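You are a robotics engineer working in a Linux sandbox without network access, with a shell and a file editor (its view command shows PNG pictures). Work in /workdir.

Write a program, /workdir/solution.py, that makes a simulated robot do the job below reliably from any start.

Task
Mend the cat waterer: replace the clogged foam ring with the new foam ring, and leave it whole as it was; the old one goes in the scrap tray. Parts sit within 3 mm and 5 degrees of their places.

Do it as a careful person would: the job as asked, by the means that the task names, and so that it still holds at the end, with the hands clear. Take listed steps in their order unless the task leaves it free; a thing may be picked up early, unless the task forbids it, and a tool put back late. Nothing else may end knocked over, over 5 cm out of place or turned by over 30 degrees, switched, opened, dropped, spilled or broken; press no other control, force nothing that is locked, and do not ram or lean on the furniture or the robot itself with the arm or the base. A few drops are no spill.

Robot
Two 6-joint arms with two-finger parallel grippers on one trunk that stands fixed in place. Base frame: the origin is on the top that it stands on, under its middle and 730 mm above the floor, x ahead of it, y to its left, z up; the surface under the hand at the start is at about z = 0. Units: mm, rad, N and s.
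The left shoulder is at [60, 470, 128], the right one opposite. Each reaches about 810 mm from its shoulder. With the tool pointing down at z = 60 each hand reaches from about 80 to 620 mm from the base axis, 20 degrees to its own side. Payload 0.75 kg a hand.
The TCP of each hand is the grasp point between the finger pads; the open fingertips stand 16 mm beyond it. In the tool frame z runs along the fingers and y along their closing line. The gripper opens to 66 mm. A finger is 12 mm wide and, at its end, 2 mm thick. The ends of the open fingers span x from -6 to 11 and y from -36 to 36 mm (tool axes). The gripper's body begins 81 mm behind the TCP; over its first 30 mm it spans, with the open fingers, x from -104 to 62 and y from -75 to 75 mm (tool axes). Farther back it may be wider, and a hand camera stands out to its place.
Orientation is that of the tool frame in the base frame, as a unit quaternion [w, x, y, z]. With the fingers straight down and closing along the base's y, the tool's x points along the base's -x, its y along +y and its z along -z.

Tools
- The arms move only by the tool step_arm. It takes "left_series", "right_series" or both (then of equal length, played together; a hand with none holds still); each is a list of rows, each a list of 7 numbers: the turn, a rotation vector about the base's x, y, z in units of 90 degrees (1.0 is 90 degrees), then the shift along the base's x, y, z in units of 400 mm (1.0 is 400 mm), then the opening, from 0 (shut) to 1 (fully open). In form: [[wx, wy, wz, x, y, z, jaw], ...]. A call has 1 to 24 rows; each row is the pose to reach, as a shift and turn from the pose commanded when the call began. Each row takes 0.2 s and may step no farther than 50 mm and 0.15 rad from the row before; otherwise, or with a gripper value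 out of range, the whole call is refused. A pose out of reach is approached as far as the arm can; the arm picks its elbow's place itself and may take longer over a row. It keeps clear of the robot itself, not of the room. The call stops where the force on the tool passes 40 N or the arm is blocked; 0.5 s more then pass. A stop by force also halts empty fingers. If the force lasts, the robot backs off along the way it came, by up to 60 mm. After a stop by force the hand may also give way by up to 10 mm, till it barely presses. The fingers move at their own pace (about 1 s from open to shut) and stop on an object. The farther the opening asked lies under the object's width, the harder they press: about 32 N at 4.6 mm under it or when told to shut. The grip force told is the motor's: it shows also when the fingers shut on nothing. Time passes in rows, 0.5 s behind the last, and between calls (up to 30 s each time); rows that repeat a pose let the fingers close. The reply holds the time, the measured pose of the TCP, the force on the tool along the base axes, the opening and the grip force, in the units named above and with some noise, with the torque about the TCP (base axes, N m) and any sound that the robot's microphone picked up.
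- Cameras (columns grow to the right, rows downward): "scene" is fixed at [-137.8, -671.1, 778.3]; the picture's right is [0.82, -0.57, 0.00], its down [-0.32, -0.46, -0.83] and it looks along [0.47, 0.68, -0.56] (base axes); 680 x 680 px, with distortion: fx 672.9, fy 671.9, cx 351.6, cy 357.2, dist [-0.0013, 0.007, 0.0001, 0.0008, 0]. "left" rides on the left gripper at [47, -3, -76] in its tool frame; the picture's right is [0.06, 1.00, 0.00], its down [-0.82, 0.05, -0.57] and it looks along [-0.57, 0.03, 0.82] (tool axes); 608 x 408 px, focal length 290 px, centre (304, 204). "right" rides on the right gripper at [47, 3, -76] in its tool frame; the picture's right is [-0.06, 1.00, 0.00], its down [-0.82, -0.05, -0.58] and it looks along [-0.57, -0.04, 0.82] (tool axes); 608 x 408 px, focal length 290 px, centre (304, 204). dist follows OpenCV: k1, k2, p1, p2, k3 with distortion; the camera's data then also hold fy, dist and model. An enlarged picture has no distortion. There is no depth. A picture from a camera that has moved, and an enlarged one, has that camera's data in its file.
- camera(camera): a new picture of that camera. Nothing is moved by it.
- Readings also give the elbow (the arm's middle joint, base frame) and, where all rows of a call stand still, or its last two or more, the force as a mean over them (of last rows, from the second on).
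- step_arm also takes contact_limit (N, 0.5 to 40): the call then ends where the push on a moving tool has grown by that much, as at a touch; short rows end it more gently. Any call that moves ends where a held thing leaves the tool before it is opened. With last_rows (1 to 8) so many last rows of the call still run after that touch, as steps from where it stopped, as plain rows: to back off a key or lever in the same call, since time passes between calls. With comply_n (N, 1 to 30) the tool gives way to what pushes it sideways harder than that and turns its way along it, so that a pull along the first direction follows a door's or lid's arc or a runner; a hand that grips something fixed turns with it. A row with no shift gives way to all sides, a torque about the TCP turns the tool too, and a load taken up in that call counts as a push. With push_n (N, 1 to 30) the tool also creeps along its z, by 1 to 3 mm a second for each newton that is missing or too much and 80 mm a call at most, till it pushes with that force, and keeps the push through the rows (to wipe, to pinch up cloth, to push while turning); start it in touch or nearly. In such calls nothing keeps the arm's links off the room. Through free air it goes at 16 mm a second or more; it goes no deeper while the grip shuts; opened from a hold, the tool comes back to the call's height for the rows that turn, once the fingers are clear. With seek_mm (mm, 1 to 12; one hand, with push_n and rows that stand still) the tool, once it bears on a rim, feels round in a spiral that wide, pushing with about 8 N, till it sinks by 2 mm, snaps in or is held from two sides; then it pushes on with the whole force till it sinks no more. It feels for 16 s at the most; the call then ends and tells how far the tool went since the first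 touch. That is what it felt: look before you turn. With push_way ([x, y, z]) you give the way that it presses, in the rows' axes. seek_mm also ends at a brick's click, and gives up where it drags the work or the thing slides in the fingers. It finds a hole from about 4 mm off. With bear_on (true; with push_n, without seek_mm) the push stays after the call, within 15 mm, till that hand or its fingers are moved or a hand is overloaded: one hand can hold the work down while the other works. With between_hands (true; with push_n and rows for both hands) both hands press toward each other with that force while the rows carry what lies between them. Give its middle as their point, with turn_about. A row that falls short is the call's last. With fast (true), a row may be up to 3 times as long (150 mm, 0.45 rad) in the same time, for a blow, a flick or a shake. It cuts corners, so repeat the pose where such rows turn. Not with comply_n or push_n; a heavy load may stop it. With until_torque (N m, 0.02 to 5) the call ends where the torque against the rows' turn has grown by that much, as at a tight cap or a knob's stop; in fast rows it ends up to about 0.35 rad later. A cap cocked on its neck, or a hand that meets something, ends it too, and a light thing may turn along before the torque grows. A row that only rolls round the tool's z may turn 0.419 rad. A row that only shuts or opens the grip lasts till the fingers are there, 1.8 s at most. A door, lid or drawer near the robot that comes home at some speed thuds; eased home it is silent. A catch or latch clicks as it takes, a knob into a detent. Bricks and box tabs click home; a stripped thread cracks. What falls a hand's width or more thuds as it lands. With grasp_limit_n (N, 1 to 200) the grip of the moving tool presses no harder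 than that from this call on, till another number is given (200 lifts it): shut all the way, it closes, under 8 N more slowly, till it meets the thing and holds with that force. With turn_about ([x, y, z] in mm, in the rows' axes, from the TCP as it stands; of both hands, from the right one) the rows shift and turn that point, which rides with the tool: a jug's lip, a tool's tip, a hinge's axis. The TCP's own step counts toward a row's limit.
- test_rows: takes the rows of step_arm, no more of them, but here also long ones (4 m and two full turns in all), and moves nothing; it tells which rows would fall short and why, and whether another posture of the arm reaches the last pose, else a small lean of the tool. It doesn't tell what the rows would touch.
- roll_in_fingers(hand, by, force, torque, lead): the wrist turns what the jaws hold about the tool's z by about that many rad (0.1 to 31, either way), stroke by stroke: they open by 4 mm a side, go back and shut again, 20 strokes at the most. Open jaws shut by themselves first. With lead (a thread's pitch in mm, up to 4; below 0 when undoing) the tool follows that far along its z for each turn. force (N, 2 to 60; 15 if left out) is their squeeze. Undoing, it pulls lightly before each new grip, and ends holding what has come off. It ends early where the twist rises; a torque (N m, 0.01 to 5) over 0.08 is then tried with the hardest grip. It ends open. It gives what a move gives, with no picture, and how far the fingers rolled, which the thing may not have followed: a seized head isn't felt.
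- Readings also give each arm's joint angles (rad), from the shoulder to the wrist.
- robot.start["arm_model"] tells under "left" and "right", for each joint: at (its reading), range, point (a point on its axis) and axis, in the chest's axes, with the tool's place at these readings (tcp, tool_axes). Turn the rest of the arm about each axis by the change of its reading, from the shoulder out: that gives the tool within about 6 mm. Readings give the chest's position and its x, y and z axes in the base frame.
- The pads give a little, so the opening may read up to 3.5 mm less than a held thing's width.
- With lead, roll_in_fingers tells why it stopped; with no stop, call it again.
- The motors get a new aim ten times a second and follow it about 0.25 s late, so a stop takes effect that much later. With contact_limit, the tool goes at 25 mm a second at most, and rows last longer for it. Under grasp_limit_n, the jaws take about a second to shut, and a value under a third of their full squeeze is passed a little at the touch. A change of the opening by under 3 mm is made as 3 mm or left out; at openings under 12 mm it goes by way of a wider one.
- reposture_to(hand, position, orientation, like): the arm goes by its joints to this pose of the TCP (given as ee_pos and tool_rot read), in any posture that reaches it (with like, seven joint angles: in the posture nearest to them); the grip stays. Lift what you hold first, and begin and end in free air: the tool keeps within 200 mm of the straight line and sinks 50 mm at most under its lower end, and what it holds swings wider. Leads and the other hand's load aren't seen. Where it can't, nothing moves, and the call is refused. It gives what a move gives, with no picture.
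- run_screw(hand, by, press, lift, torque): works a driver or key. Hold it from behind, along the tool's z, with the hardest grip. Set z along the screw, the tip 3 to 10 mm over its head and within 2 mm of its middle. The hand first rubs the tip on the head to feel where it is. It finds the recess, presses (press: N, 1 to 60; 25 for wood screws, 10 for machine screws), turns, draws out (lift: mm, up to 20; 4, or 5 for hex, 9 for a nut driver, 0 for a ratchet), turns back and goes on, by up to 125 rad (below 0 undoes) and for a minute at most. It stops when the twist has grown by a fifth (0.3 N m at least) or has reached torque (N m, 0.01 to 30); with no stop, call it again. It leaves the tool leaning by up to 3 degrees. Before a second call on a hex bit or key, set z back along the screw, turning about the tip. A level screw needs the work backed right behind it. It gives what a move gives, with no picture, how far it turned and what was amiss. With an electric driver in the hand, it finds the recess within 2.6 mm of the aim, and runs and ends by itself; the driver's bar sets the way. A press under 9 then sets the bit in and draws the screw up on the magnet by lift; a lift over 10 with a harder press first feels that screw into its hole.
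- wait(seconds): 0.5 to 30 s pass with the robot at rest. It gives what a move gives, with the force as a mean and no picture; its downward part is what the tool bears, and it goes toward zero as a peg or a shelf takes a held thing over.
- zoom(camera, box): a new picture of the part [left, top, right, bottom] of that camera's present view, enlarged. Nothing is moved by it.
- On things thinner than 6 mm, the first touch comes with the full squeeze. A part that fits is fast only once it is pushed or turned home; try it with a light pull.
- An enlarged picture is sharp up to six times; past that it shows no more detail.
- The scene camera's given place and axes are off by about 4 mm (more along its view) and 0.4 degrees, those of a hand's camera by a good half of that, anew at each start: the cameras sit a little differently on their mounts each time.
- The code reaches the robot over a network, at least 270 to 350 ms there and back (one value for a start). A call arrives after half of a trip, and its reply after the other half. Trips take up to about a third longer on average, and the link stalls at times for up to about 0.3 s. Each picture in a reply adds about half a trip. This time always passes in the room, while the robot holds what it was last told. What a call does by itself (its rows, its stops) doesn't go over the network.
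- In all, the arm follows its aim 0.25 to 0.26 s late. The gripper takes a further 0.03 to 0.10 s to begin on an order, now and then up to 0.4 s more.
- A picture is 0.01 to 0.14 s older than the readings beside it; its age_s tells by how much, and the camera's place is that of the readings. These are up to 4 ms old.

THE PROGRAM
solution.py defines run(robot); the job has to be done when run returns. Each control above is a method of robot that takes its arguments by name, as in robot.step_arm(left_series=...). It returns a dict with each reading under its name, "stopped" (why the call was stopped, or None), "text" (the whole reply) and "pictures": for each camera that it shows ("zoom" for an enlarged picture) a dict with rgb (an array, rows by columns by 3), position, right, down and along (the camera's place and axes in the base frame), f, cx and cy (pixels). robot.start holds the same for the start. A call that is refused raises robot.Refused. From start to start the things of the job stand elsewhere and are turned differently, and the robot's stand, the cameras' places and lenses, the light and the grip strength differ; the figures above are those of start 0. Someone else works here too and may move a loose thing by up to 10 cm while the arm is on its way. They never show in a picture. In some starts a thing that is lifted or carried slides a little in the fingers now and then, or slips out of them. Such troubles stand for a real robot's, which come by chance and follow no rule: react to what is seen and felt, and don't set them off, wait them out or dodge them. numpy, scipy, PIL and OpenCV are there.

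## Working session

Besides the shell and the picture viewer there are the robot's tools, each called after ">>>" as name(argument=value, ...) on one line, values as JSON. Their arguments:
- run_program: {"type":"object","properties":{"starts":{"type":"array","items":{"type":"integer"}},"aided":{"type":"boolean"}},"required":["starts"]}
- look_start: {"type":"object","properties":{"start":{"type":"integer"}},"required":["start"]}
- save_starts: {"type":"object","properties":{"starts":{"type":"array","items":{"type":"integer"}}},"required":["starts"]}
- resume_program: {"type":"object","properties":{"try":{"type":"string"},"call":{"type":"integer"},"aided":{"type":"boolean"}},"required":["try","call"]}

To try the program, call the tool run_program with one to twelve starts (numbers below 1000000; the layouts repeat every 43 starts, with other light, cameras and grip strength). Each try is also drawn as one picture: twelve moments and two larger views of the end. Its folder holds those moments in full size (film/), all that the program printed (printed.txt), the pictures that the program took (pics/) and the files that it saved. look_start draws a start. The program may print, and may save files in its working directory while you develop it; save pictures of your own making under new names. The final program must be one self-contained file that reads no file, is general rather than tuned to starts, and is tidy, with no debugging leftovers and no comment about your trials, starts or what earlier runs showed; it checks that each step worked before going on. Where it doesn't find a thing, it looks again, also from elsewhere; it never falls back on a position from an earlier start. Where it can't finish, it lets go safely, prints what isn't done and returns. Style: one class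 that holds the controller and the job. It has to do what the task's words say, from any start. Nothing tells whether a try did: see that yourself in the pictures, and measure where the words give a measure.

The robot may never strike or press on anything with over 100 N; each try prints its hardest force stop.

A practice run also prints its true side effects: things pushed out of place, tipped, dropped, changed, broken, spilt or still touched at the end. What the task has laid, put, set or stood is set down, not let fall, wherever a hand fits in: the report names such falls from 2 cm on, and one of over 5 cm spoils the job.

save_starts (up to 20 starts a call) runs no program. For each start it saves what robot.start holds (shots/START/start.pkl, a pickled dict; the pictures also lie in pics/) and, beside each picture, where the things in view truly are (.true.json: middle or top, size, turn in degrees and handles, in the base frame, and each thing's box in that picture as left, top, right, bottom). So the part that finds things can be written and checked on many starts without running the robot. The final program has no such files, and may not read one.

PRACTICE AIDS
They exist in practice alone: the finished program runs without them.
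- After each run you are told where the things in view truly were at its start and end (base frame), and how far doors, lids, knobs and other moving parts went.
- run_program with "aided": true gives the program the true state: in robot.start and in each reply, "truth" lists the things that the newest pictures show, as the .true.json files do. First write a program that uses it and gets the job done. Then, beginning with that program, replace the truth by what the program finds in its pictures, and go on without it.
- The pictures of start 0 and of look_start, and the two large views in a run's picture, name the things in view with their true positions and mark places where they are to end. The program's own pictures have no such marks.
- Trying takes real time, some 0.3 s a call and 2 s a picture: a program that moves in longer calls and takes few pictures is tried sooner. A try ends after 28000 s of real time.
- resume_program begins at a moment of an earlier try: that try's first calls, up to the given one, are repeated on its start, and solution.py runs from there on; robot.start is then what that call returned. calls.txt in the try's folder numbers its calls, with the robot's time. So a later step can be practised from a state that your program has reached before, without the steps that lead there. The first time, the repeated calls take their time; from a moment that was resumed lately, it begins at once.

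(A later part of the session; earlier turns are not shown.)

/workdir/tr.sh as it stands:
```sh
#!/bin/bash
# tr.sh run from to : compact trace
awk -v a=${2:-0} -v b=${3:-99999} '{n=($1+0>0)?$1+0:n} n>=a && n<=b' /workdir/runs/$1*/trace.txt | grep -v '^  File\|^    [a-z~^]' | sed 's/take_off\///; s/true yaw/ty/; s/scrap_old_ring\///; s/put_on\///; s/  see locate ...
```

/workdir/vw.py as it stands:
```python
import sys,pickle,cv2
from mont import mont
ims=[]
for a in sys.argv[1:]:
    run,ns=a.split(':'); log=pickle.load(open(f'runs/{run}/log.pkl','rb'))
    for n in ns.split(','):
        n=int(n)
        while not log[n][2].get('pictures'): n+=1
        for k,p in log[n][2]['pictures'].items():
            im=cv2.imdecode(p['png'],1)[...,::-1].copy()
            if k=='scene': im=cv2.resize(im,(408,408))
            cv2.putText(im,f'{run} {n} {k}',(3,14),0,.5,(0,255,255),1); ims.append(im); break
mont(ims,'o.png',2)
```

>>> run_program(starts=[113,114,115,116,117,118,119,120,121,122,123,124])

```text
start 113: the program ran to its end; ended at 615 s after 284 calls; force stops 0; side effects: none; picture: runs/069_start113/film.png
truly, at the start (base frame, mm): new foam ring middle [263.0, -99.0, 25.0], turned 158.0 degrees; filter tray middle [360.0, 150.0, 77.0], turned -90.0 degrees; carbon filter middle [360.0, 150.0, 77.0], turned -90.0 degrees; steel top middle [360.0, 150.0, 91.0], turned -90.0 degrees; riser tube middle [360.0, 150.0, 90.0], turned -90.0 degrees; flower spout middle [360.0, 150.0, 131.0], turned -90.0 degrees; scrap top [310.0, 420.0, 13.0], turned -90.0 degrees; scrap tray middle [310.0, 420.0, 22.0], turned -90.0 degrees; red shorts middle [304.0, -429.0, 34.0], its own corners (two of the hem, then the upper outer ends) [[258.0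, -419.0, 1.0], [267.0, -548.0, 1.0], [371.0, -547.0, 5.0], [397.0, -399.0, 2.0]], the middle of its top edge [324.0, -505.0, 1.0], 18% lying open; waterer basin middle [360.0, 150.0, 44.0], turned -90.0 degrees; grey project board middle [360.0, 150.0, 5.0], turned -90.0 degrees; address label middle [240.0, 660.0, 77.0], turned -90.0 degrees; label feeder middle [266.0, 660.0, 40.0], turned -90.0 degrees; cat waterer leaflet middle [657.0, 150.0, 133.0], turned -90.0 degrees
truly, at the end (base frame, mm): filter tray middle [361.0, 150.0, 77.0], turned -90.0 degrees; carbon filter middle [362.0, 150.0, 77.0], turned -90.0 degrees; steel top middle [362.0, 149.0, 91.0], turned -90.0 degrees; flower spout middle [360.0, 150.0, 131.0], turned -90.0 degrees; clogged foam ring middle [312.0, 419.0, 29.0], turned -90.0 degrees; scrap top [310.0, 420.0, 13.0], turned -90.0 degrees; scrap tray middle [310.0, 420.0, 22.0], turned -90.0 degrees; red shorts middle [304.0, -429.0, 34.0], its own corners (two of the hem, then the upper outer ends) [[258.0, -419.0, 1.0], [267.0, -548.0, 1.0], [371.0, -547.0, 5.0], [397.0, -399.0, 2.0]], the middle of its top edge [324.0, -505.0, 1.0], 18% lying open; waterer basin middle [360.0, 150.0, 44.0], turned -90.0 degrees; grey project board middle [360.0, 150.0, 5.0], turned -90.0 degrees; address label middle [240.0, 660.0, 77.0], turned -90.0 degrees; label feeder middle [266.0, 660.0, 40.0], turned -90.0 degrees; cat waterer leaflet middle [657.0, 150.0, 133.0], turned -90.0 degrees
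The waterer is mended.
calls 284 time 615.0

start 114: the program ran to its end; ended at 717 s after 341 calls; force stops 0; side effects: none; picture: runs/069_start114/film.png
truly, at the start (base frame, mm): new foam ring middle [231.0, -35.0, 25.0], turned 90.0 degrees; filter tray middle [360.0, 150.0, 77.0], turned -90.0 degrees; carbon filter middle [360.0, 150.0, 77.0], turned -90.0 degrees; steel top middle [360.0, 150.0, 91.0], turned -90.0 degrees; riser tube middle [360.0, 150.0, 90.0], turned -90.0 degrees; flower spout middle [360.0, 150.0, 131.0], turned -90.0 degrees; scrap top [310.0, 420.0, 13.0], turned -90.0 degrees; scrap tray middle [310.0, 420.0, 22.0], turned -90.0 degrees; red shorts middle [304.0, -429.0, 34.0], its own corners (two of the hem, then the upper outer ends) [[258.0, -419.0, 1.0], [267.0, -548.0, 1.0], [371.0, -547.0, 5.0], [397.0, -399.0, 2.0]], the middle of its top edge [324.0, -505.0, 1.0], 18% lying open; waterer basin middle [360.0, 150.0, 44.0], turned -90.0 degrees; grey project board middle [360.0, 150.0, 5.0], turned -90.0 degrees; address label middle [240.0, 660.0, 77.0], turned -90.0 degrees; label feeder middle [266.0, 660.0, 40.0], turned -90.0 degrees; toy fish middle [97.0, 615.0, 13.0], turned -5.0 degrees
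truly, at the end (base frame, mm): filter tray middle [360.0, 151.0, 77.0], turned -90.0 degrees; carbon filter middle [361.0, 152.0, 77.0], turned -90.0 degrees; steel top middle [360.0, 152.0, 91.0], turned -90.0 degrees; flower spout middle [360.0, 151.0, 131.0], turned -90.0 degrees; clogged foam ring middle [312.0, 419.0, 29.0], turned -90.0 degrees; scrap top [310.0, 420.0, 13.0], turned -90.0 degrees; scrap tray middle [310.0, 420.0, 22.0], turned -90.0 degrees; red shorts middle [304.0, -429.0, 34.0], its own corners (two of the hem, then the upper outer ends) [[258.0, -419.0, 1.0], [267.0, -548.0, 1.0], [371.0, -547.0, 5.0], [397.0, -399.0, 2.0]], the middle of its top edge [324.0, -505.0, 1.0], 18% lying open; waterer basin middle [360.0, 151.0, 44.0], turned -90.0 degrees; grey project board middle [360.0, 150.0, 5.0], turned -90.0 degrees; address label middle [240.0, 660.0, 77.0], turned -90.0 degrees; label feeder middle [266.0, 660.0, 40.0], turned -90.0 degrees; toy fish middle [97.0, 615.0, 13.0], turned -5.0 degrees; cat waterer leaflet middle [657.0, 150.0, 133.0], turned -90.0 degrees
truly, parts that move: small brown carton back top flap turns from 90 (shut) to 0 (open) degrees: 0 at the start, 0 to 0 on the way, 0 at the end
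The filter tray slipped from the fingers.
The riser tube is no longer where it was.
The steel top slipped from the fingers.
The waterer is mended.
calls 341 time 716.4

start 115: the program ran to its end; ended at 623 s after 291 calls; force stops 0; side effects: none; picture: runs/069_start115/film.png
truly, at the start (base frame, mm): new foam ring middle [260.0, 6.0, 25.0], turned -158.0 degrees; filter tray middle [360.0, 150.0, 77.0], turned -90.0 degrees; carbon filter middle [360.0, 150.0, 77.0], turned -90.0 degrees; steel top middle [360.0, 150.0, 91.0], turned -90.0 degrees; riser tube middle [360.0, 150.0, 90.0], turned -90.0 degrees; flower spout middle [360.0, 150.0, 131.0], turned -90.0 degrees; scrap top [310.0, 420.0, 13.0], turned -90.0 degrees; red shorts middle [304.0, -429.0, 34.0], its own corners (two of the hem, then the upper outer ends) [[258.0, -419.0, 1.0], [267.0, -548.0, 1.0], [371.0, -547.0, 5.0], [397.0, -399.0, 2.0]], the middle of its top edge [324.0, -505.0, 1.0], 18% lying open; waterer basin middle [360.0, 150.0, 44.0], turned -90.0 degrees; scrap tray middle [310.0, 420.0, 22.0], turned -90.0 degrees; grey project board middle [360.0, 150.0, 5.0], turned -90.0 degrees
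truly, at the end (base frame, mm): filter tray middle [361.0, 149.0, 77.0], turned -90.0 degrees; carbon filter middle [361.0, 150.0, 77.0], turned -87.0 degrees; steel top middle [362.0, 149.0, 91.0], turned -90.0 degrees; flower spout middle [360.0, 150.0, 131.0], turned -90.0 degrees; clogged foam ring middle [311.0, 421.0, 29.0], turned -91.0 degrees; scrap top [310.0, 420.0, 13.0], turned -90.0 degrees; red shorts middle [304.0, -429.0, 34.0], its own corners (two of the hem, then the upper outer ends) [[258.0, -419.0, 1.0], [267.0, -548.0, 1.0], [371.0, -547.0, 5.0], [397.0, -399.0, 2.0]], the middle of its top edge [324.0, -505.0, 1.0], 18% lying open; waterer basin middle [360.0, 150.0, 44.0], turned -90.0 degrees; scrap tray middle [310.0, 420.0, 22.0], turned -90.0 degrees; grey project board middle [360.0, 150.0, 5.0], turned -90.0 degrees
The waterer is mended.
calls 291 time 622.7

start 116: the program ran to its end; ended at 599 s after 286 calls; force stops 0; side effects: none; picture: runs/069_start116/film.png
truly, at the start (base frame, mm): new foam ring middle [259.0, 10.0, 25.0], turned 28.0 degrees; filter tray middle [360.0, 150.0, 77.0], turned -90.0 degrees; carbon filter middle [360.0, 150.0, 77.0], turned -90.0 degrees; steel top middle [360.0, 150.0, 91.0], turned -90.0 degrees; riser tube middle [360.0, 150.0, 90.0], turned -90.0 degrees; flower spout middle [360.0, 150.0, 131.0], turned -90.0 degrees; scrap top [310.0, 420.0, 13.0], turned -90.0 degrees; scrap tray middle [310.0, 420.0, 22.0], turned -90.0 degrees; red shorts middle [304.0, -429.0, 34.0], its own corners (two of the hem, then the upper outer ends) [[258.0, -419.0, 1.0], [267.0, -548.0, 1.0], [371.0, -547.0, 5.0], [397.0, -399.0, 2.0]], the middle of its top edge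 [324.0, -505.0, 1.0], 18% lying open; waterer basin middle [360.0, 150.0, 44.0], turned -90.0 degrees; address label middle [240.0, 660.0, 77.0], turned -90.0 degrees; label feeder middle [266.0, 660.0, 40.0], turned -90.0 degrees; grey project board middle [360.0, 150.0, 5.0], turned -90.0 degrees; toy fish middle [97.0, 615.0, 13.0], turned -5.0 degrees; cat waterer leaflet middle [657.0, 150.0, 133.0], turned -90.0 degrees
truly, at the end (base frame, mm): filter tray middle [361.0, 150.0, 77.0], turned -90.0 degrees; carbon filter middle [360.0, 150.0, 77.0], turned -89.0 degrees; steel top middle [361.0, 150.0, 91.0], turned -90.0 degrees; flower spout middle [360.0, 150.0, 131.0], turned -90.0 degrees; clogged foam ring middle [313.0, 421.0, 29.0], turned -94.0 degrees; scrap top [310.0, 420.0, 13.0], turned -90.0 degrees; scrap tray middle [310.0, 420.0, 22.0], turned -90.0 degrees; red shorts middle [304.0, -429.0, 34.0], its own corners (two of the hem, then the upper outer ends) [[258.0, -419.0, 1.0], [267.0, -548.0, 1.0], [371.0, -547.0, 5.0], [397.0, -399.0, 2.0]], the middle of its top edge [324.0, -505.0, 1.0], 18% lying open; waterer basin middle [360.0, 150.0, 44.0], turned -91.0 degrees; grey project board middle [360.0, 150.0, 5.0], turned -90.0 degrees; toy fish middle [97.0, 615.0, 13.0], turned -5.0 degrees; cat waterer leaflet middle [657.0, 150.0, 133.0], turned -90.0 degrees
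truly, parts that move: small brown carton back wall turns from 90 (shut) to 0 (open) degrees: 178 at the start, 178 to 178 on the way, 178 at the end; small brown carton right top flap turns from 90 (shut) to 0 (open) degrees: -0 at the start, -0 to -0 on the way, -0 at the end; small brown carton back top flap turns from 90 (shut) to 0 (open) degrees: 0 at the start, 0 to 0 on the way, 0 at the end
The waterer is mended.
calls 286 time 598.5

start 117: the program ran to its end; ended at 624 s after 286 calls; force stops 0; side effects: none; picture: runs/069_start117/film.png
truly, at the start (base frame, mm): new foam ring middle [222.0, -93.0, 25.0], turned -105.0 degrees; filter tray middle [360.0, 150.0, 77.0], turned -90.0 degrees; carbon filter middle [360.0, 150.0, 77.0], turned -90.0 degrees; steel top middle [360.0, 150.0, 91.0], turned -90.0 degrees; riser tube middle [360.0, 150.0, 90.0], turned -90.0 degrees; flower spout middle [360.0, 150.0, 131.0], turned -90.0 degrees; scrap top [310.0, 420.0, 13.0], turned -90.0 degrees; scrap tray middle [310.0, 420.0, 22.0], turned -90.0 degrees; red shorts middle [304.0, -429.0, 34.0], its own corners (two of the hem, then the upper outer ends) [[258.0, -419.0, 1.0], [267.0, -548.0, 1.0], [371.0, -547.0, 5.0], [397.0, -399.0, 2.0]], the middle of its top edge [324.0, -505.0, 1.0], 18% lying open; waterer basin middle [360.0, 150.0, 44.0], turned -90.0 degrees; grey project board middle [360.0, 150.0, 5.0], turned -90.0 degrees; address label middle [240.0, 660.0, 77.0], turned -90.0 degrees; label feeder middle [266.0, 660.0, 40.0], turned -90.0 degrees; cat waterer leaflet middle [657.0, 150.0, 133.0], turned -90.0 degrees; toy fish middle [97.0, 615.0, 13.0], turned -5.0 degrees
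truly, at the end (base frame, mm): filter tray middle [360.0, 150.0, 77.0], turned -90.0 degrees; carbon filter middle [361.0, 149.0, 77.0], turned -90.0 degrees; steel top middle [360.0, 150.0, 91.0], turned -90.0 degrees; flower spout middle [360.0, 150.0, 131.0], turned -90.0 degrees; clogged foam ring middle [311.0, 417.0, 29.0], turned -95.0 degrees; scrap top [310.0, 420.0, 13.0], turned -90.0 degrees; scrap tray middle [310.0, 420.0, 22.0], turned -90.0 degrees; red shorts middle [304.0, -429.0, 34.0], its own corners (two of the hem, then the upper outer ends) [[258.0, -419.0, 1.0], [267.0, -548.0, 1.0], [371.0, -547.0, 5.0], [397.0, -399.0, 2.0]], the middle of its top edge [324.0, -505.0, 1.0], 18% lying open; waterer basin middle [360.0, 150.0, 44.0], turned -90.0 degrees; grey project board middle [360.0, 150.0, 5.0], turned -90.0 degrees; address label middle [240.0, 660.0, 77.0], turned -90.0 degrees; label feeder middle [266.0, 660.0, 40.0], turned -90.0 degrees; cat waterer leaflet middle [657.0, 150.0, 133.0], turned -90.0 degrees; toy fish middle [97.0, 615.0, 13.0], turned -5.0 degrees
The waterer is mended.
calls 286 time 623.5

start 118: the program ran to its end; ended at 636 s after 288 calls; force stops 0; side effects: none; picture: runs/069_start118/film.png
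truly, at the start (base frame, mm): new foam ring middle [279.0, -27.0, 25.0], turned -173.0 degrees; filter tray middle [360.0, 150.0, 77.0], turned -90.0 degrees; steel top middle [360.0, 150.0, 91.0], turned -90.0 degrees; flower spout middle [360.0, 150.0, 131.0], turned -90.0 degrees; scrap top [310.0, 420.0, 13.0], turned -90.0 degrees; scrap tray middle [310.0, 420.0, 22.0], turned -90.0 degrees; red shorts middle [304.0, -429.0, 34.0], its own corners (two of the hem, then the upper outer ends) [[258.0, -419.0, 1.0], [267.0, -548.0, 1.0], [371.0, -547.0, 5.0], [397.0, -399.0, 2.0]], the middle of its top edge [324.0, -505.0, 1.0], 18% lying open; waterer basin middle [360.0, 150.0, 44.0], turned -90.0 degrees; address label middle [240.0, 660.0, 77.0], turned -90.0 degrees; label feeder middle [266.0, 660.0, 40.0], turned -90.0 degrees; grey project board middle [360.0, 150.0, 5.0], turned -90.0 degrees; cat waterer leaflet middle [657.0, 150.0, 133.0], turned -90.0 degrees; toy fish middle [97.0, 615.0, 13.0], turned -5.0 degrees
truly, at the end (base frame, mm): filter tray middle [363.0, 154.0, 77.0], turned -92.0 degrees; carbon filter middle [364.0, 153.0, 77.0], turned -90.0 degrees; steel top middle [363.0, 152.0, 91.0], turned -91.0 degrees; flower spout middle [362.0, 154.0, 131.0], turned -90.0 degrees; clogged foam ring middle [308.0, 422.0, 29.0], turned -106.0 degrees; scrap top [315.0, 402.0, 13.0], turned -96.0 degrees; scrap tray middle [315.0, 402.0, 22.0], turned -96.0 degrees; red shorts middle [304.0, -429.0, 34.0], its own corners (two of the hem, then the upper outer ends) [[258.0, -419.0, 1.0], [267.0, -548.0, 1.0], [371.0, -547.0, 5.0], [397.0, -399.0, 2.0]], the middle of its top edge [324.0, -505.0, 1.0], 18% lying open; waterer basin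 middle [362.0, 154.0, 44.0], turned -92.0 degrees; address label middle [240.0, 660.0, 77.0], turned -90.0 degrees; label feeder middle [266.0, 660.0, 40.0], turned -90.0 degrees; grey project board middle [360.0, 150.0, 5.0], turned -90.0 degrees; cat waterer leaflet middle [657.0, 150.0, 133.0], turned -90.0 degrees
truly, parts that move: small brown carton back top flap turns from 90 (shut) to 0 (open) degrees: 0 at the start, 0 to 0 on the way, 0 at the end; small brown carton back wall turns from 90 (shut) to 0 (open) degrees: 178 at the start, 178 to 178 on the way, 178 at the end
The waterer is mended.
calls 288 time 636.1

start 119: the program ran to its end; ended at 660 s after 310 calls; force stops 0; side effects: none; picture: runs/069_start119/film.png
truly, at the start (base frame, mm): new foam ring middle [261.0, -115.0, 25.0], turned 109.0 degrees; filter tray middle [360.0, 150.0, 77.0], turned -90.0 degrees; carbon filter middle [360.0, 150.0, 77.0], turned -90.0 degrees; steel top middle [360.0, 150.0, 91.0], turned -90.0 degrees; riser tube middle [360.0, 150.0, 90.0], turned -90.0 degrees; flower spout middle [360.0, 150.0, 131.0], turned -90.0 degrees; scrap top [310.0, 420.0, 13.0], turned -90.0 degrees; waterer basin middle [360.0, 150.0, 44.0], turned -90.0 degrees; scrap tray middle [310.0, 420.0, 22.0], turned -90.0 degrees; red shorts middle [304.0, -429.0, 34.0], its own corners (two of the hem, then the upper outer ends) [[258.0, -419.0, 1.0], [267.0, -548.0, 1.0], [371.0, -547.0, 5.0], [397.0, -399.0, 2.0]], the middle of its top edge [324.0, -505.0, 1.0], 18% lying open; grey project board middle [360.0, 150.0, 5.0], turned -90.0 degrees; cat waterer leaflet middle [657.0, 150.0, 133.0], turned -90.0 degrees; address label middle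 [240.0, 660.0, 77.0], turned -90.0 degrees; label feeder middle [266.0, 660.0, 40.0], turned -90.0 degrees
truly, at the end (base frame, mm): filter tray middle [360.0, 150.0, 77.0], turned -90.0 degrees; carbon filter middle [360.0, 150.0, 77.0], turned -90.0 degrees; steel top middle [361.0, 149.0, 91.0], turned -90.0 degrees; flower spout middle [360.0, 150.0, 131.0], turned -90.0 degrees; clogged foam ring middle [311.0, 418.0, 29.0], turned -90.0 degrees; scrap top [310.0, 420.0, 13.0], turned -90.0 degrees; waterer basin middle [360.0, 150.0, 44.0], turned -90.0 degrees; scrap tray middle [310.0, 420.0, 22.0], turned -90.0 degrees; red shorts middle [304.0, -429.0, 34.0], its own corners (two of the hem, then the upper outer ends) [[258.0, -419.0, 1.0], [267.0, -548.0, 1.0], [371.0, -547.0, 5.0], [397.0, -399.0, 2.0]], the middle of its top edge [324.0, -505.0, 1.0], 18% lying open; grey project board middle [360.0, 150.0, 5.0], turned -90.0 degrees; cat waterer leaflet middle [657.0, 150.0, 133.0], turned -90.0 degrees; address label middle [240.0, 660.0, 77.0], turned -90.0 degrees; label feeder middle [266.0, 660.0, 40.0], turned -90.0 degrees
The waterer is mended.
calls 310 time 660.1

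start 120: the program ran to its end; ended at 623 s after 294 calls; force stops 0; side effects: none; picture: runs/069_start120/film.png
truly, at the start (base frame, mm): new foam ring middle [250.0, -52.0, 25.0], turned 59.0 degrees; filter tray middle [360.0, 150.0, 77.0], turned -90.0 degrees; carbon filter middle [360.0, 150.0, 77.0], turned -90.0 degrees; steel top middle [360.0, 150.0, 91.0], turned -90.0 degrees; riser tube middle [360.0, 150.0, 90.0], turned -90.0 degrees; flower spout middle [360.0, 150.0, 131.0], turned -90.0 degrees; scrap top [310.0, 420.0, 13.0], turned -90.0 degrees; red shorts middle [304.0, -429.0, 34.0], its own corners (two of the hem, then the upper outer ends) [[258.0, -419.0, 1.0], [267.0, -548.0, 1.0], [371.0, -547.0, 5.0], [397.0, -399.0, 2.0]], the middle of its top edge [324.0, -505.0, 1.0], 18% lying open; waterer basin middle [360.0, 150.0, 44.0], turned -90.0 degrees; scrap tray middle [310.0, 420.0, 22.0], turned -90.0 degrees; grey project board middle [360.0, 150.0, 5.0], turned -90.0 degrees
truly, at the end (base frame, mm): filter tray middle [360.0, 151.0, 77.0], turned -90.0 degrees; carbon filter middle [362.0, 150.0, 77.0], turned -90.0 degrees; steel top middle [362.0, 150.0, 91.0], turned -90.0 degrees; flower spout middle [360.0, 150.0, 131.0], turned -90.0 degrees; clogged foam ring middle [311.0, 420.0, 29.0], turned -90.0 degrees; scrap top [310.0, 420.0, 13.0], turned -90.0 degrees; red shorts middle [304.0, -429.0, 34.0], its own corners (two of the hem, then the upper outer ends) [[258.0, -419.0, 1.0], [267.0, -548.0, 1.0], [371.0, -547.0, 5.0], [397.0, -399.0, 2.0]], the middle of its top edge [324.0, -505.0, 1.0], 18% lying open; waterer basin middle [360.0, 150.0, 44.0], turned -90.0 degrees; scrap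 tray middle [310.0, 420.0, 22.0], turned -90.0 degrees; grey project board middle [360.0, 150.0, 5.0], turned -90.0 degrees
The waterer is mended.
calls 294 time 622.9

start 121: the program ran to its end; ended at 679 s after 320 calls; force stops 0; side effects: none; picture: runs/069_start121/film.png
truly, at the start (base frame, mm): new foam ring middle [249.0, -135.0, 25.0], turned -17.0 degrees; filter tray middle [360.0, 150.0, 77.0], turned -90.0 degrees; steel top middle [360.0, 150.0, 91.0], turned -90.0 degrees; flower spout middle [360.0, 150.0, 131.0], turned -90.0 degrees; scrap top [310.0, 420.0, 13.0], turned -90.0 degrees; scrap tray middle [310.0, 420.0, 22.0], turned -90.0 degrees; red shorts middle [304.0, -429.0, 34.0], its own corners (two of the hem, then the upper outer ends) [[258.0, -419.0, 1.0], [267.0, -548.0, 1.0], [371.0, -547.0, 5.0], [397.0, -399.0, 2.0]], the middle of its top edge [324.0, -505.0, 1.0], 18% lying open; waterer basin middle [360.0, 150.0, 44.0], turned -90.0 degrees; address label middle [240.0, 660.0, 77.0], turned -90.0 degrees; label feeder middle [266.0, 660.0, 40.0], turned -90.0 degrees; grey project board middle [360.0, 150.0, 5.0], turned -90.0 degrees; cat waterer leaflet middle [657.0, 150.0, 133.0], turned -90.0 degrees; toy fish middle [97.0, 615.0, 13.0], turned -5.0 degrees
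truly, at the end (base frame, mm): filter tray middle [360.0, 150.0, 77.0], turned -90.0 degrees; carbon filter middle [360.0, 151.0, 77.0], turned -90.0 degrees; steel top middle [360.0, 151.0, 91.0], turned -90.0 degrees; flower spout middle [360.0, 150.0, 131.0], turned -90.0 degrees; clogged foam ring middle [309.0, 419.0, 29.0], turned -93.0 degrees; scrap top [310.0, 420.0, 13.0], turned -90.0 degrees; scrap tray middle [310.0, 420.0, 22.0], turned -90.0 degrees; red shorts middle [304.0, -429.0, 34.0], its own corners (two of the hem, then the upper outer ends) [[258.0, -419.0, 1.0], [267.0, -548.0, 1.0], [371.0, -547.0, 5.0], [397.0, -399.0, 2.0]], the middle of its top edge [324.0, -505.0, 1.0], 18% lying open; address label middle [240.0, 660.0, 77.0], turned -90.0 degrees; waterer basin middle [360.0, 150.0, 44.0], turned -90.0 degrees; label feeder middle [266.0, 660.0, 40.0], turned -90.0 degrees; grey project board middle [360.0, 150.0, 5.0], turned -90.0 degrees; cat waterer leaflet middle [657.0, 150.0, 133.0], turned -90.0 degrees; toy fish middle [97.0, 615.0, 13.0], turned -5.0 degrees
The new foam ring is no longer where it was.
The waterer is mended.
calls 320 time 679.1

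start 122: the program ran to its end; ended at 445 s after 210 calls; force stops 0; side effects: none; picture: runs/069_start122/film.png
truly, at the start (base frame, mm): new foam ring middle [236.0, -106.0, 25.0], turned -122.0 degrees; filter tray middle [360.0, 150.0, 77.0], turned -90.0 degrees; carbon filter middle [360.0, 150.0, 77.0], turned -90.0 degrees; steel top middle [360.0, 150.0, 91.0], turned -90.0 degrees; riser tube middle [360.0, 150.0, 90.0], turned -90.0 degrees; flower spout middle [360.0, 150.0, 131.0], turned -90.0 degrees; scrap top [310.0, 420.0, 13.0], turned -90.0 degrees; red shorts middle [304.0, -429.0, 34.0], its own corners (two of the hem, then the upper outer ends) [[258.0, -419.0, 1.0], [267.0, -548.0, 1.0], [371.0, -547.0, 5.0], [397.0, -399.0, 2.0]], the middle of its top edge [324.0, -505.0, 1.0], 18% lying open; scrap tray middle [310.0, 420.0, 22.0], turned -90.0 degrees; waterer basin middle [360.0, 150.0, 44.0], turned -90.0 degrees; grey project board middle [360.0, 150.0, 5.0], turned -90.0 degrees; address label middle [240.0, 660.0, 77.0], turned -90.0 degrees; label feeder middle [266.0, 660.0, 40.0], turned -90.0 degrees; cat waterer leaflet middle [657.0, 150.0, 133.0], turned -90.0 degrees
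truly, at the end (base frame, mm): new foam ring middle [236.0, -106.0, 25.0], turned -122.0 degrees; filter tray middle [230.0, 278.0, 27.0], turned -89.0 degrees; carbon filter middle [104.0, 172.0, 14.0], turned -91.0 degrees; steel top middle [455.0, 321.0, 27.0], turned -89.0 degrees; cordless pump middle [360.0, 150.0, 38.0], turned -90.0 degrees; riser tube middle [136.0, 42.0, 42.0], turned -88.0 degrees; flower spout middle [302.0, 3.0, 23.0], turned -90.0 degrees; clogged foam ring middle [362.0, 148.0, 51.0], turned -95.0 degrees; scrap top [310.0, 420.0, 13.0], turned -90.0 degrees; red shorts middle [304.0, -429.0, 34.0], its own corners (two of the hem, then the upper outer ends) [[258.0, -419.0, 1.0], [267.0, -548.0, 1.0], [371.0, -547.0, 5.0], [397.0, -399.0, 2.0]], the middle of its top edge [324.0, -505.0, 1.0], 18% lying open; scrap tray middle [310.0, 420.0, 22.0], turned -90.0 degrees; waterer basin middle [360.0, 150.0, 44.0], turned -90.0 degrees; grey project board middle [360.0, 150.0, 5.0], turned -90.0 degrees; address label middle [240.0, 660.0, 77.0], turned -90.0 degrees; label feeder middle [266.0, 660.0, 40.0], turned -90.0 degrees; cat waterer leaflet middle [657.0, 150.0, 133.0], turned -90.0 degrees
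The clogged foam ring slipped from the fingers.
The clogged foam ring is no longer where it was.
The clogged foam ring is no longer where it was.
The clogged foam ring is no longer where it was.
The clogged foam ring is no longer where it was.
The clogged foam ring is no longer where it was.
Stopped, since a step failed again and again. Not done: put the clogged foam ring in the scrap tray; see that the pump sits; put on the new foam ring; put on the riser tube; put on the filter tray; put on the carbon filter; put on the steel top; put on the flower spout; take the hands clear.
calls 210 time 444.3

start 123: the program ran to its end; ended at 686 s after 312 calls; force stops 0; side effects: none; picture: runs/069_start123/film.png
truly, at the start (base frame, mm): new foam ring middle [224.0, -85.0, 25.0], turned 117.0 degrees; filter tray middle [360.0, 200.0, 77.0], turned -90.0 degrees; carbon filter middle [360.0, 200.0, 77.0], turned -90.0 degrees; steel top middle [360.0, 200.0, 91.0], turned -90.0 degrees; riser tube middle [360.0, 200.0, 90.0], turned -90.0 degrees; flower spout middle [360.0, 200.0, 131.0], turned -90.0 degrees; scrap top [310.0, 470.0, 13.0], turned -90.0 degrees; red shorts middle [304.0, -379.0, 34.0], its own corners (two of the hem, then the upper outer ends) [[258.0, -369.0, 1.0], [267.0, -498.0, 1.0], [371.0, -497.0, 5.0], [397.0, -349.0, 2.0]], the middle of its top edge [324.0, -455.0, 1.0], 18% lying open; scrap tray middle [310.0, 470.0, 22.0], turned -90.0 degrees; waterer basin middle [360.0, 200.0, 44.0], turned -90.0 degrees; grey project board middle [360.0, 200.0, 5.0], turned -90.0 degrees; cat waterer leaflet middle [657.0, 200.0, 133.0], turned -90.0 degrees; address label middle [240.0, 710.0, 77.0], turned -90.0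 degrees
truly, at the end (base frame, mm): filter tray middle [361.0, 200.0, 77.0], turned -90.0 degrees; carbon filter middle [361.0, 199.0, 77.0], turned -90.0 degrees; steel top middle [361.0, 199.0, 91.0], turned -90.0 degrees; flower spout middle [360.0, 200.0, 131.0], turned -90.0 degrees; clogged foam ring middle [311.0, 468.0, 29.0], turned -92.0 degrees; scrap top [310.0, 470.0, 13.0], turned -90.0 degrees; red shorts middle [304.0, -379.0, 34.0], its own corners (two of the hem, then the upper outer ends) [[258.0, -369.0, 1.0], [267.0, -498.0, 1.0], [371.0, -497.0, 5.0], [397.0, -349.0, 2.0]], the middle of its top edge [324.0, -455.0, 1.0], 18% lying open; waterer basin middle [360.0, 200.0, 44.0], turned -91.0 degrees; scrap tray middle [310.0, 470.0, 22.0], turned -90.0 degrees; grey project board middle [360.0, 200.0, 5.0], turned -90.0 degrees; cat waterer leaflet middle [657.0, 200.0, 133.0], turned -90.0 degrees
The new foam ring is no longer where it was.
The waterer is mended.
calls 312 time 686.2

start 124: the program ran to its end; ended at 610 s after 288 calls; force stops 0; side effects: none; picture: runs/069_start124/film.png
truly, at the start (base frame, mm): new foam ring middle [224.0, -37.0, 25.0], turned 133.0 degrees; filter tray middle [360.0, 150.0, 77.0], turned -90.0 degrees; carbon filter middle [360.0, 150.0, 77.0], turned -90.0 degrees; steel top middle [360.0, 150.0, 91.0], turned -90.0 degrees; riser tube middle [360.0, 150.0, 90.0], turned -90.0 degrees; flower spout middle [360.0, 150.0, 131.0], turned -90.0 degrees; scrap top [310.0, 420.0, 13.0], turned -90.0 degrees; red shorts middle [304.0, -429.0, 34.0], its own corners (two of the hem, then the upper outer ends) [[258.0, -419.0, 1.0], [267.0, -548.0, 1.0], [371.0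, -547.0, 5.0], [397.0, -399.0, 2.0]], the middle of its top edge [324.0, -505.0, 1.0], 18% lying open; scrap tray middle [310.0, 420.0, 22.0], turned -90.0 degrees; waterer basin middle [360.0, 150.0, 44.0], turned -90.0 degrees; grey project board middle [360.0, 150.0, 5.0], turned -90.0 degrees; address label middle [240.0, 660.0, 77.0], turned -90.0 degrees; label feeder middle [266.0, 660.0, 40.0], turned -90.0 degrees
truly, at the end (base frame, mm): filter tray middle [361.0, 150.0, 77.0], turned -89.0 degrees; carbon filter middle [361.0, 150.0, 77.0], turned -90.0 degrees; steel top middle [362.0, 151.0, 91.0], turned -90.0 degrees; flower spout middle [360.0, 150.0, 131.0], turned -90.0 degrees; clogged foam ring middle [310.0, 421.0, 29.0], turned -91.0 degrees; scrap top [310.0, 420.0, 13.0], turned -90.0 degrees; red shorts middle [304.0, -429.0, 34.0], its own corners (two of the hem, then the upper outer ends) [[258.0, -419.0, 1.0], [267.0, -548.0, 1.0], [371.0, -547.0, 5.0], [397.0, -399.0, 2.0]], the middle of its top edge [324.0, -505.0, 1.0], 18% lying open; scrap tray middle [310.0, 420.0, 22.0], turned -90.0 degrees; waterer basin middle [360.0, 150.0, 44.0], turned -90.0 degrees; grey project board middle [360.0, 150.0, 5.0], turned -90.0 degrees; address label middle [240.0, 660.0, 77.0], turned -90.0 degrees
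truly, parts that move: small brown carton back wall turns from 90 (shut) to 0 (open) degrees: 178 at the start, 178 to 178 on the way, 178 at the end
The waterer is mended.
calls 288 time 610.0
```

```bash
cd /workdir && cp -r src src_069; n=$(grep -B1 "slipped" runs/069_start122/trace.txt | head -1 | cut -d' ' -f1); ./tr.sh 069_start122 $((n-8)) $((n+24)) | grep -v withdraw | cut -c1-170
```

```text
132 see waterer [358.6 152.9 7.8] [-0. 0.1 0.1] q 0.66 
132 ref waterer [358.6 153. 7.7] [-0. 0.1 0.1] q 0.59 
132 see clogged foam ring [358.4 152.9 7.9] [-0.1 0.3 0.1] q 0.82 
133 L take/grasp/close_on/travel [362.2 154.2 86.4] F [0.29, -0.54, 1.28] gap 65.5 0.1 
134 see waterer [358.4 153.2 7.8] [-0. 0.2 0.1] q 0.67 
134 ref waterer [358.4 153.2 7.9] [-0.1 0.3 0.3] q 0.62 
134 see clogged foam ring [358.5 153.1 7.8] [-0.1 0.1 0. ] q 0.76 
135 L take/grasp/close_on/settle [361.8 154.3 71.4] F [0.37, -0.23, 1.38] gap 65.5 0.1 
136 L take/grasp/close_on/lower [359.5 153.8 41.3] F [0.35, -0.67, 1.14] gap 65.5 0.0 
137 L take/grasp/close_on/settle [361.1 153.5 39.8] F [-2.83, 2.78, -0.31] gap 65.5 0.1 
138 L take/grasp/close_on/set_jaw [361.6 152.7 40. ] F [-1.64, 1.41, 0.49] gap 55.8 1.4 
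140 L take/grasp/rise [364.9 151. 132. ] F [-0.22, 0.11, -0.33] gap 7.7 0.0 
!! The clogged foam ring slipped from the fingers.
145 L find_scrap_tray/travel [243.5 422.3 290.3] F [2.12, -0.93, 1.65] gap 66.0 0.0 
147 L take/find/travel [318. 154.6 123.8] F [0.47, -0.26, 1.4] gap 66.0 0.1 
148 see waterer [358.9 153. 7.7] [-0. -0. 0.1] q 0.49 
148 ref waterer [358.9 153. 7.7] [-0. -0. 0.1] q 0.61 
148 see clogged foam ring [357.6 152.5 5.9] [0. -0.1 0. ] q 0.27 
148 see clogged foam ring [359.4 154.7 18.6] [6.5 1.5 -0.2] q 0.35 
148 see waterer [358.9 153. 7.7] [-0. -0. 0.] q 0.49 
148 ref waterer [358.9 153. 7.7] [-0. -0. 0.1] q 0.61 
148 see clogged foam ring [357.6 152.5 5.8] [0. -0.1 0.1] q 0.27 
148 see clogged foam ring [359.3 154.8 18.8] [6.6 1.6 0. ] q 0.35 
149 L take/find/travel [289.3 152.3 210.9] F [1.79, -2.05, -0.19] gap 66.0 0.1 
150 see waterer [359.3 152.9 8. ] [0. 0.1 0. ] q 0.56 
150 ref waterer [359.2 152.9 8.1] [0.1 0.2 0. ] q 0.66 
150 see clogged foam ring [365.5 152.5 8. ] [-0. 0. -0.] q 0.26 
150 see clogged foam ring [357.8 154. 28.7] [8.3 8.6 -0.2] q 0.80 
151 L take/grasp/close_on/travel [363.5 150.9 108.8] F [0.11, -0.29, 1.33] gap 66.0 0.1 
152 see waterer [358.6 152.9 7.7] [-0.1 0.1 0.1] q 0.52 
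152 ref waterer [358.6 152.9 7.7] [-0.2 0.1 0.2] q 0.62 
152 see clogged foam ring [359.2 152.3 11.7] [0.2 -0.4 -0.1] q 0.25 
152 see clogged foam ring [359.8 152.4 13.5] [0.2 -2. 0.3] q 0.33 
!! The clogged foam ring is no longer where it was.
157 L find_scrap_tray/travel [244.7 422.9 289.8] F [2.33, -0.43, 1.73] gap 66.0 0.1 
159 L take/find/travel [318.9 155.3 125. ] F [0.51, -0.38, 1.28] gap 66.0 0.1 
160 see waterer [358.6 153.1 7.6] [-0. -0. 0.1] q 0.49 
160 ref waterer [358.6 153.1 7.6] [-0. -0. 0.1] q 0.60 
160 see clogged foam ring [361.5 153.5 10.3] [-0.1 0. -0.1] q 0.23 
160 see clogged foam ring [358.8 154.8 18.8] [6.4 1.8 -0.3] q 0.35 
160 see waterer [358.6 153.1 7.6] [-0. -0. 0.1] q 0.49 
160 ref waterer [358.6 153.1 7.6] [-0. -0. 0.1] q 0.60 
160 see clogged foam ring [361.6 153.6 10.1] [-0.1 0. -0.1] q 0.23 
160 see clogged foam ring [358.8 154.8 18.8] [6.4 1.8 -0.3] q 0.35 
161 L take/find/travel [289.8 149.8 212.2] F [2.14, -3.1, 0.31] gap 66.0 0.1 
162 see waterer [359.4 152.9 7.9] [0. 0. 0.] q 0.53 
162 ref waterer [359.3 152.9 8. ] [0. 0.1 0. ] q 0.62 
162 see clogged foam ring [365.7 152.7 7.8] [-0. 0. -0.] q 0.30 
162 see clogged foam ring [357.9 154.1 28.7] [8.5 8.7 -0.6] q 0.80 
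163 L take/grasp/close_on/travel [365.2 151.4 104.1] F [0.32, -0.54, 1.14] gap 66.0 0.1 
164 see waterer [358.6 153.1 7.9] [-0.1 0.2 0.3] q 0.52 
164 ref waterer [358.6 153. 7.9] [-0.3 0.2 0.4] q 0.62 
164 see clogged foam ring [358.6 152.6 5.5] [-0. 0. -0.2] q 0.34 
164 see clogged foam ring [358.2 155.2 14.3] [5.3 1.2 -0.2] q 0.37 
!! The clogged foam ring is no longer where it was.
```

```bash
cd /workdir && python3 vw.py 069_start122:148,150,152,164; sed -n '/^def refine/,/^def locate_scrap_tray/p' src/c_vision.py
```

```text
def refine(views, shape, pose, spread, others=(), reaches=(5, 3, 2, 1.5), prior=None):
    """Fits a pose to the edges in these views; spread tells how far (mm, rad) it may be off its prior.
    Gives the pose and the share of the outline that the pictures bear out."""
    middle = middle_of(shape)
    pose, prior = pose @ middle, (pose if prior is None else prior) @ middle
    spread, quality = np.array(spread, float), 0.0
    for reach in reaches:
        points, normals, off, clear = zip(*[match(view, shape, pose @ inv(middle), reach, others) for view in views])
        off, clear = np.concatenate(off), np.concatenate(clear)
        if len(off) < 20:
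            return pose @ inv(middle), 0.0

        def across(candidate):
            return np.concatenate([(project(view, placed(candidate, spots - middle[:3, 3])) * ways).sum(1)
                                   for view, spots, ways in zip(views, points, normals)])
        start, nudges = across(pose), np.diag([0.1, 0.1, 0.1, 1e-3, 1e-3, 1e-3])
        slope = np.array([(across(moved(pose, n[:3], n[3:])) - start) / n.sum() for n in nudges]).T
        for _ in range(5):
            miss = start + off - across(pose)
            weight = clear ** 2 / (1 + (4 * miss / reach) ** 2) * min(1, 150 / len(off))
            step = np.linalg.solve(slope.T * weight @ slope + np.diag(spread ** -2),
                                   slope.T * weight @ miss + between(pose, prior) / spread ** 2)
            pose = moved(pose, step[:3], step[3:])
        quality = (np.minimum(1, 2 * clear) * np.exp(-(miss / 0.8) ** 2)).sum() / (len(off) + 10)
    return pose @ inv(middle), quality


def scan(view, shape, guess, reach, rise, others, blur=1.6):
    """Searches within reach of a guess, tile by tile, since the outline changes with the line of sight."""
    step = 1.4 * blur * pixel_size(view, shape, guess)
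    count = int(np.ceil(reach / 45))
    tiles = (np.arange(count) * 2 + 1 - count) * reach / count
    shifts = grid(span(reach / count, step), span(reach / count, step), span(rise, 2 * step))
    return [search(view, shape, moved(guess, tile), shifts, others, blur) for tile in grid(tiles, tiles, [0])]


def best_of(finds, count):
    return [pose for score, pose in sorted(finds, key=lambda find: -find[0])[:count] if score > 0]


def locate(view, shape, guess, reach, spread, others=()):
    """The pose of a shape within reach of a guess, and the share of its outline that the picture bears out."""
    middle = middle_of(shape)

    def fit(pose, reaches):
        pose = align_pattern(view, shape, pose, others) if shape.fold else pose
        turn = frame(turn=(0, 0, heading(inv(guess) @ pose)))
        prior = moved(guess @ turn, between(guess @ middle, pose @ middle)[:3] * [1, 1, 0])
        return refine([view], shape, pose, spread, others, reaches, prior)
    fits = [fit(pose, (5, 3, 2, 1.5)) for pose in best_of(scan(view, shape, guess, reach, spread[2], others), 3)]
    best, quality = max(fits + [(guess, 0.0)], key=lambda found: found[1])
    for _ in range(4):      # circles one within another mislead the fit, so it is also begun nearer, farther and tipped
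        if not 0.2 < quality < 0.85:
            break
        ray, before = (best @ middle - view.pose)[:3, 3], quality
        tip = ray * [1, 1, 0] / norm(ray[:2]) * spread[4]
        nudges = [np.r_[ray * 0.02, 0, 0, 0], np.r_[0, 0, 0, np.cross(tip, [0, 0, 1])], np.r_[0, 0, 0, tip]]
        for nudge in [sign * nudge for nudge in nudges for sign in (-1, 1)] + [np.zeros(6)]:
            start = moved(best @ middle, nudge[:3], nudge[3:]) @ inv(middle)
            best, quality = max((best, quality), fit(start, (2.5, 2, 1.5)), key=lambda found: found[1])
        if quality < before + 0.01:
            break
    return best, quality


def locate_loose(view, shape, guess, reach, spread, others=()):
    """Locates a shape that may also have tipped, or lie higher or lower than it should."""
    pose, quality = locate(view, shape, guess, reach, spread, others)
    if quality < 0.6:
        other, rival = locate(view, shape, guess, reach, TIPPED, others)
        if rival > quality + 0.08:
            return other, rival
    return pose, quality


def shown(view, shape, pose, others=()):
    """The share of a shape's outline that a view can show: not hidden by others, and not falling on itself."""
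    edges = np.vstack([shape.edges, shape.pattern])
    pixels = project(view, placed(pose, outline(view, shape, pose, edges, others)[0]))
    cells = pixels[sample(view.free, pixels) > 0.5] * pixel_size(view, shape, pose) / 2
    return len(np.unique(cells.round(), axis=0)) / len(outline(view, shape, pose, edges)[0])


def locate_fallen(views, part, places, known):
    """Searches several views for a part that may lie at any slant, within reach of one of these places and at about
    its height. Gives the likeliest poses."""
    views, others = [without(view, known) for view in views], [(other.solids, other.pose) for other in known]

    def rate(view, guess, spread, reaches):
        pose, quality = refine([view], part, guess, spread, others, reaches)
        sunk = lowest(part, pose) < -8 - 1.5 * spread[2]
        return 0.0 if sunk else quality * np.sqrt(shown(view, part, pose, others)), pose

    def apart(a, b):
        return norm(((a - b) @ middle_of(part))[:2, 3])
    fits, poses = [], []
    for view, slant in itertools.product(views, np.radians((1, *part.slants))):
        turns = [frame(turn=(slant * np.cos(a), slant * np.sin(a), 0)) for a in span(np.pi, 0.3 / np.sin(slant))[1:]]
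        finds = [find for place, reach in places for turn in turns
                 for find in scan(view, part, resting(part, turn, place), reach, 0, others, 2.2)]
        for pose in best_of([rate(view, guess, FALLEN, (8, 5, 3, 2)) for guess in best_of(finds, 40)], 4):
            for reaches in (12, 8, 5), (8, 5, 3, 3):
                pose = align_pattern(view, part, pose, others) if part.fold else pose
                pose, _ = refine(views, part, pose, FALLEN, others, reaches)
            ratings = sorted(rate(each, pose, NEARLY, (3, 2, 1.5))[0] for each in views)
            fits.append((np.mean(ratings[-3:]) - 0.25 - apart(pose, part.pose) / 2000, pose))
    for pose in best_of(fits, len(fits)):
        if all(apart(pose, other) > 25 for other in poses):
            poses.append(pose)
    return poses[:3]


def locate_scrap_tray(view):
```

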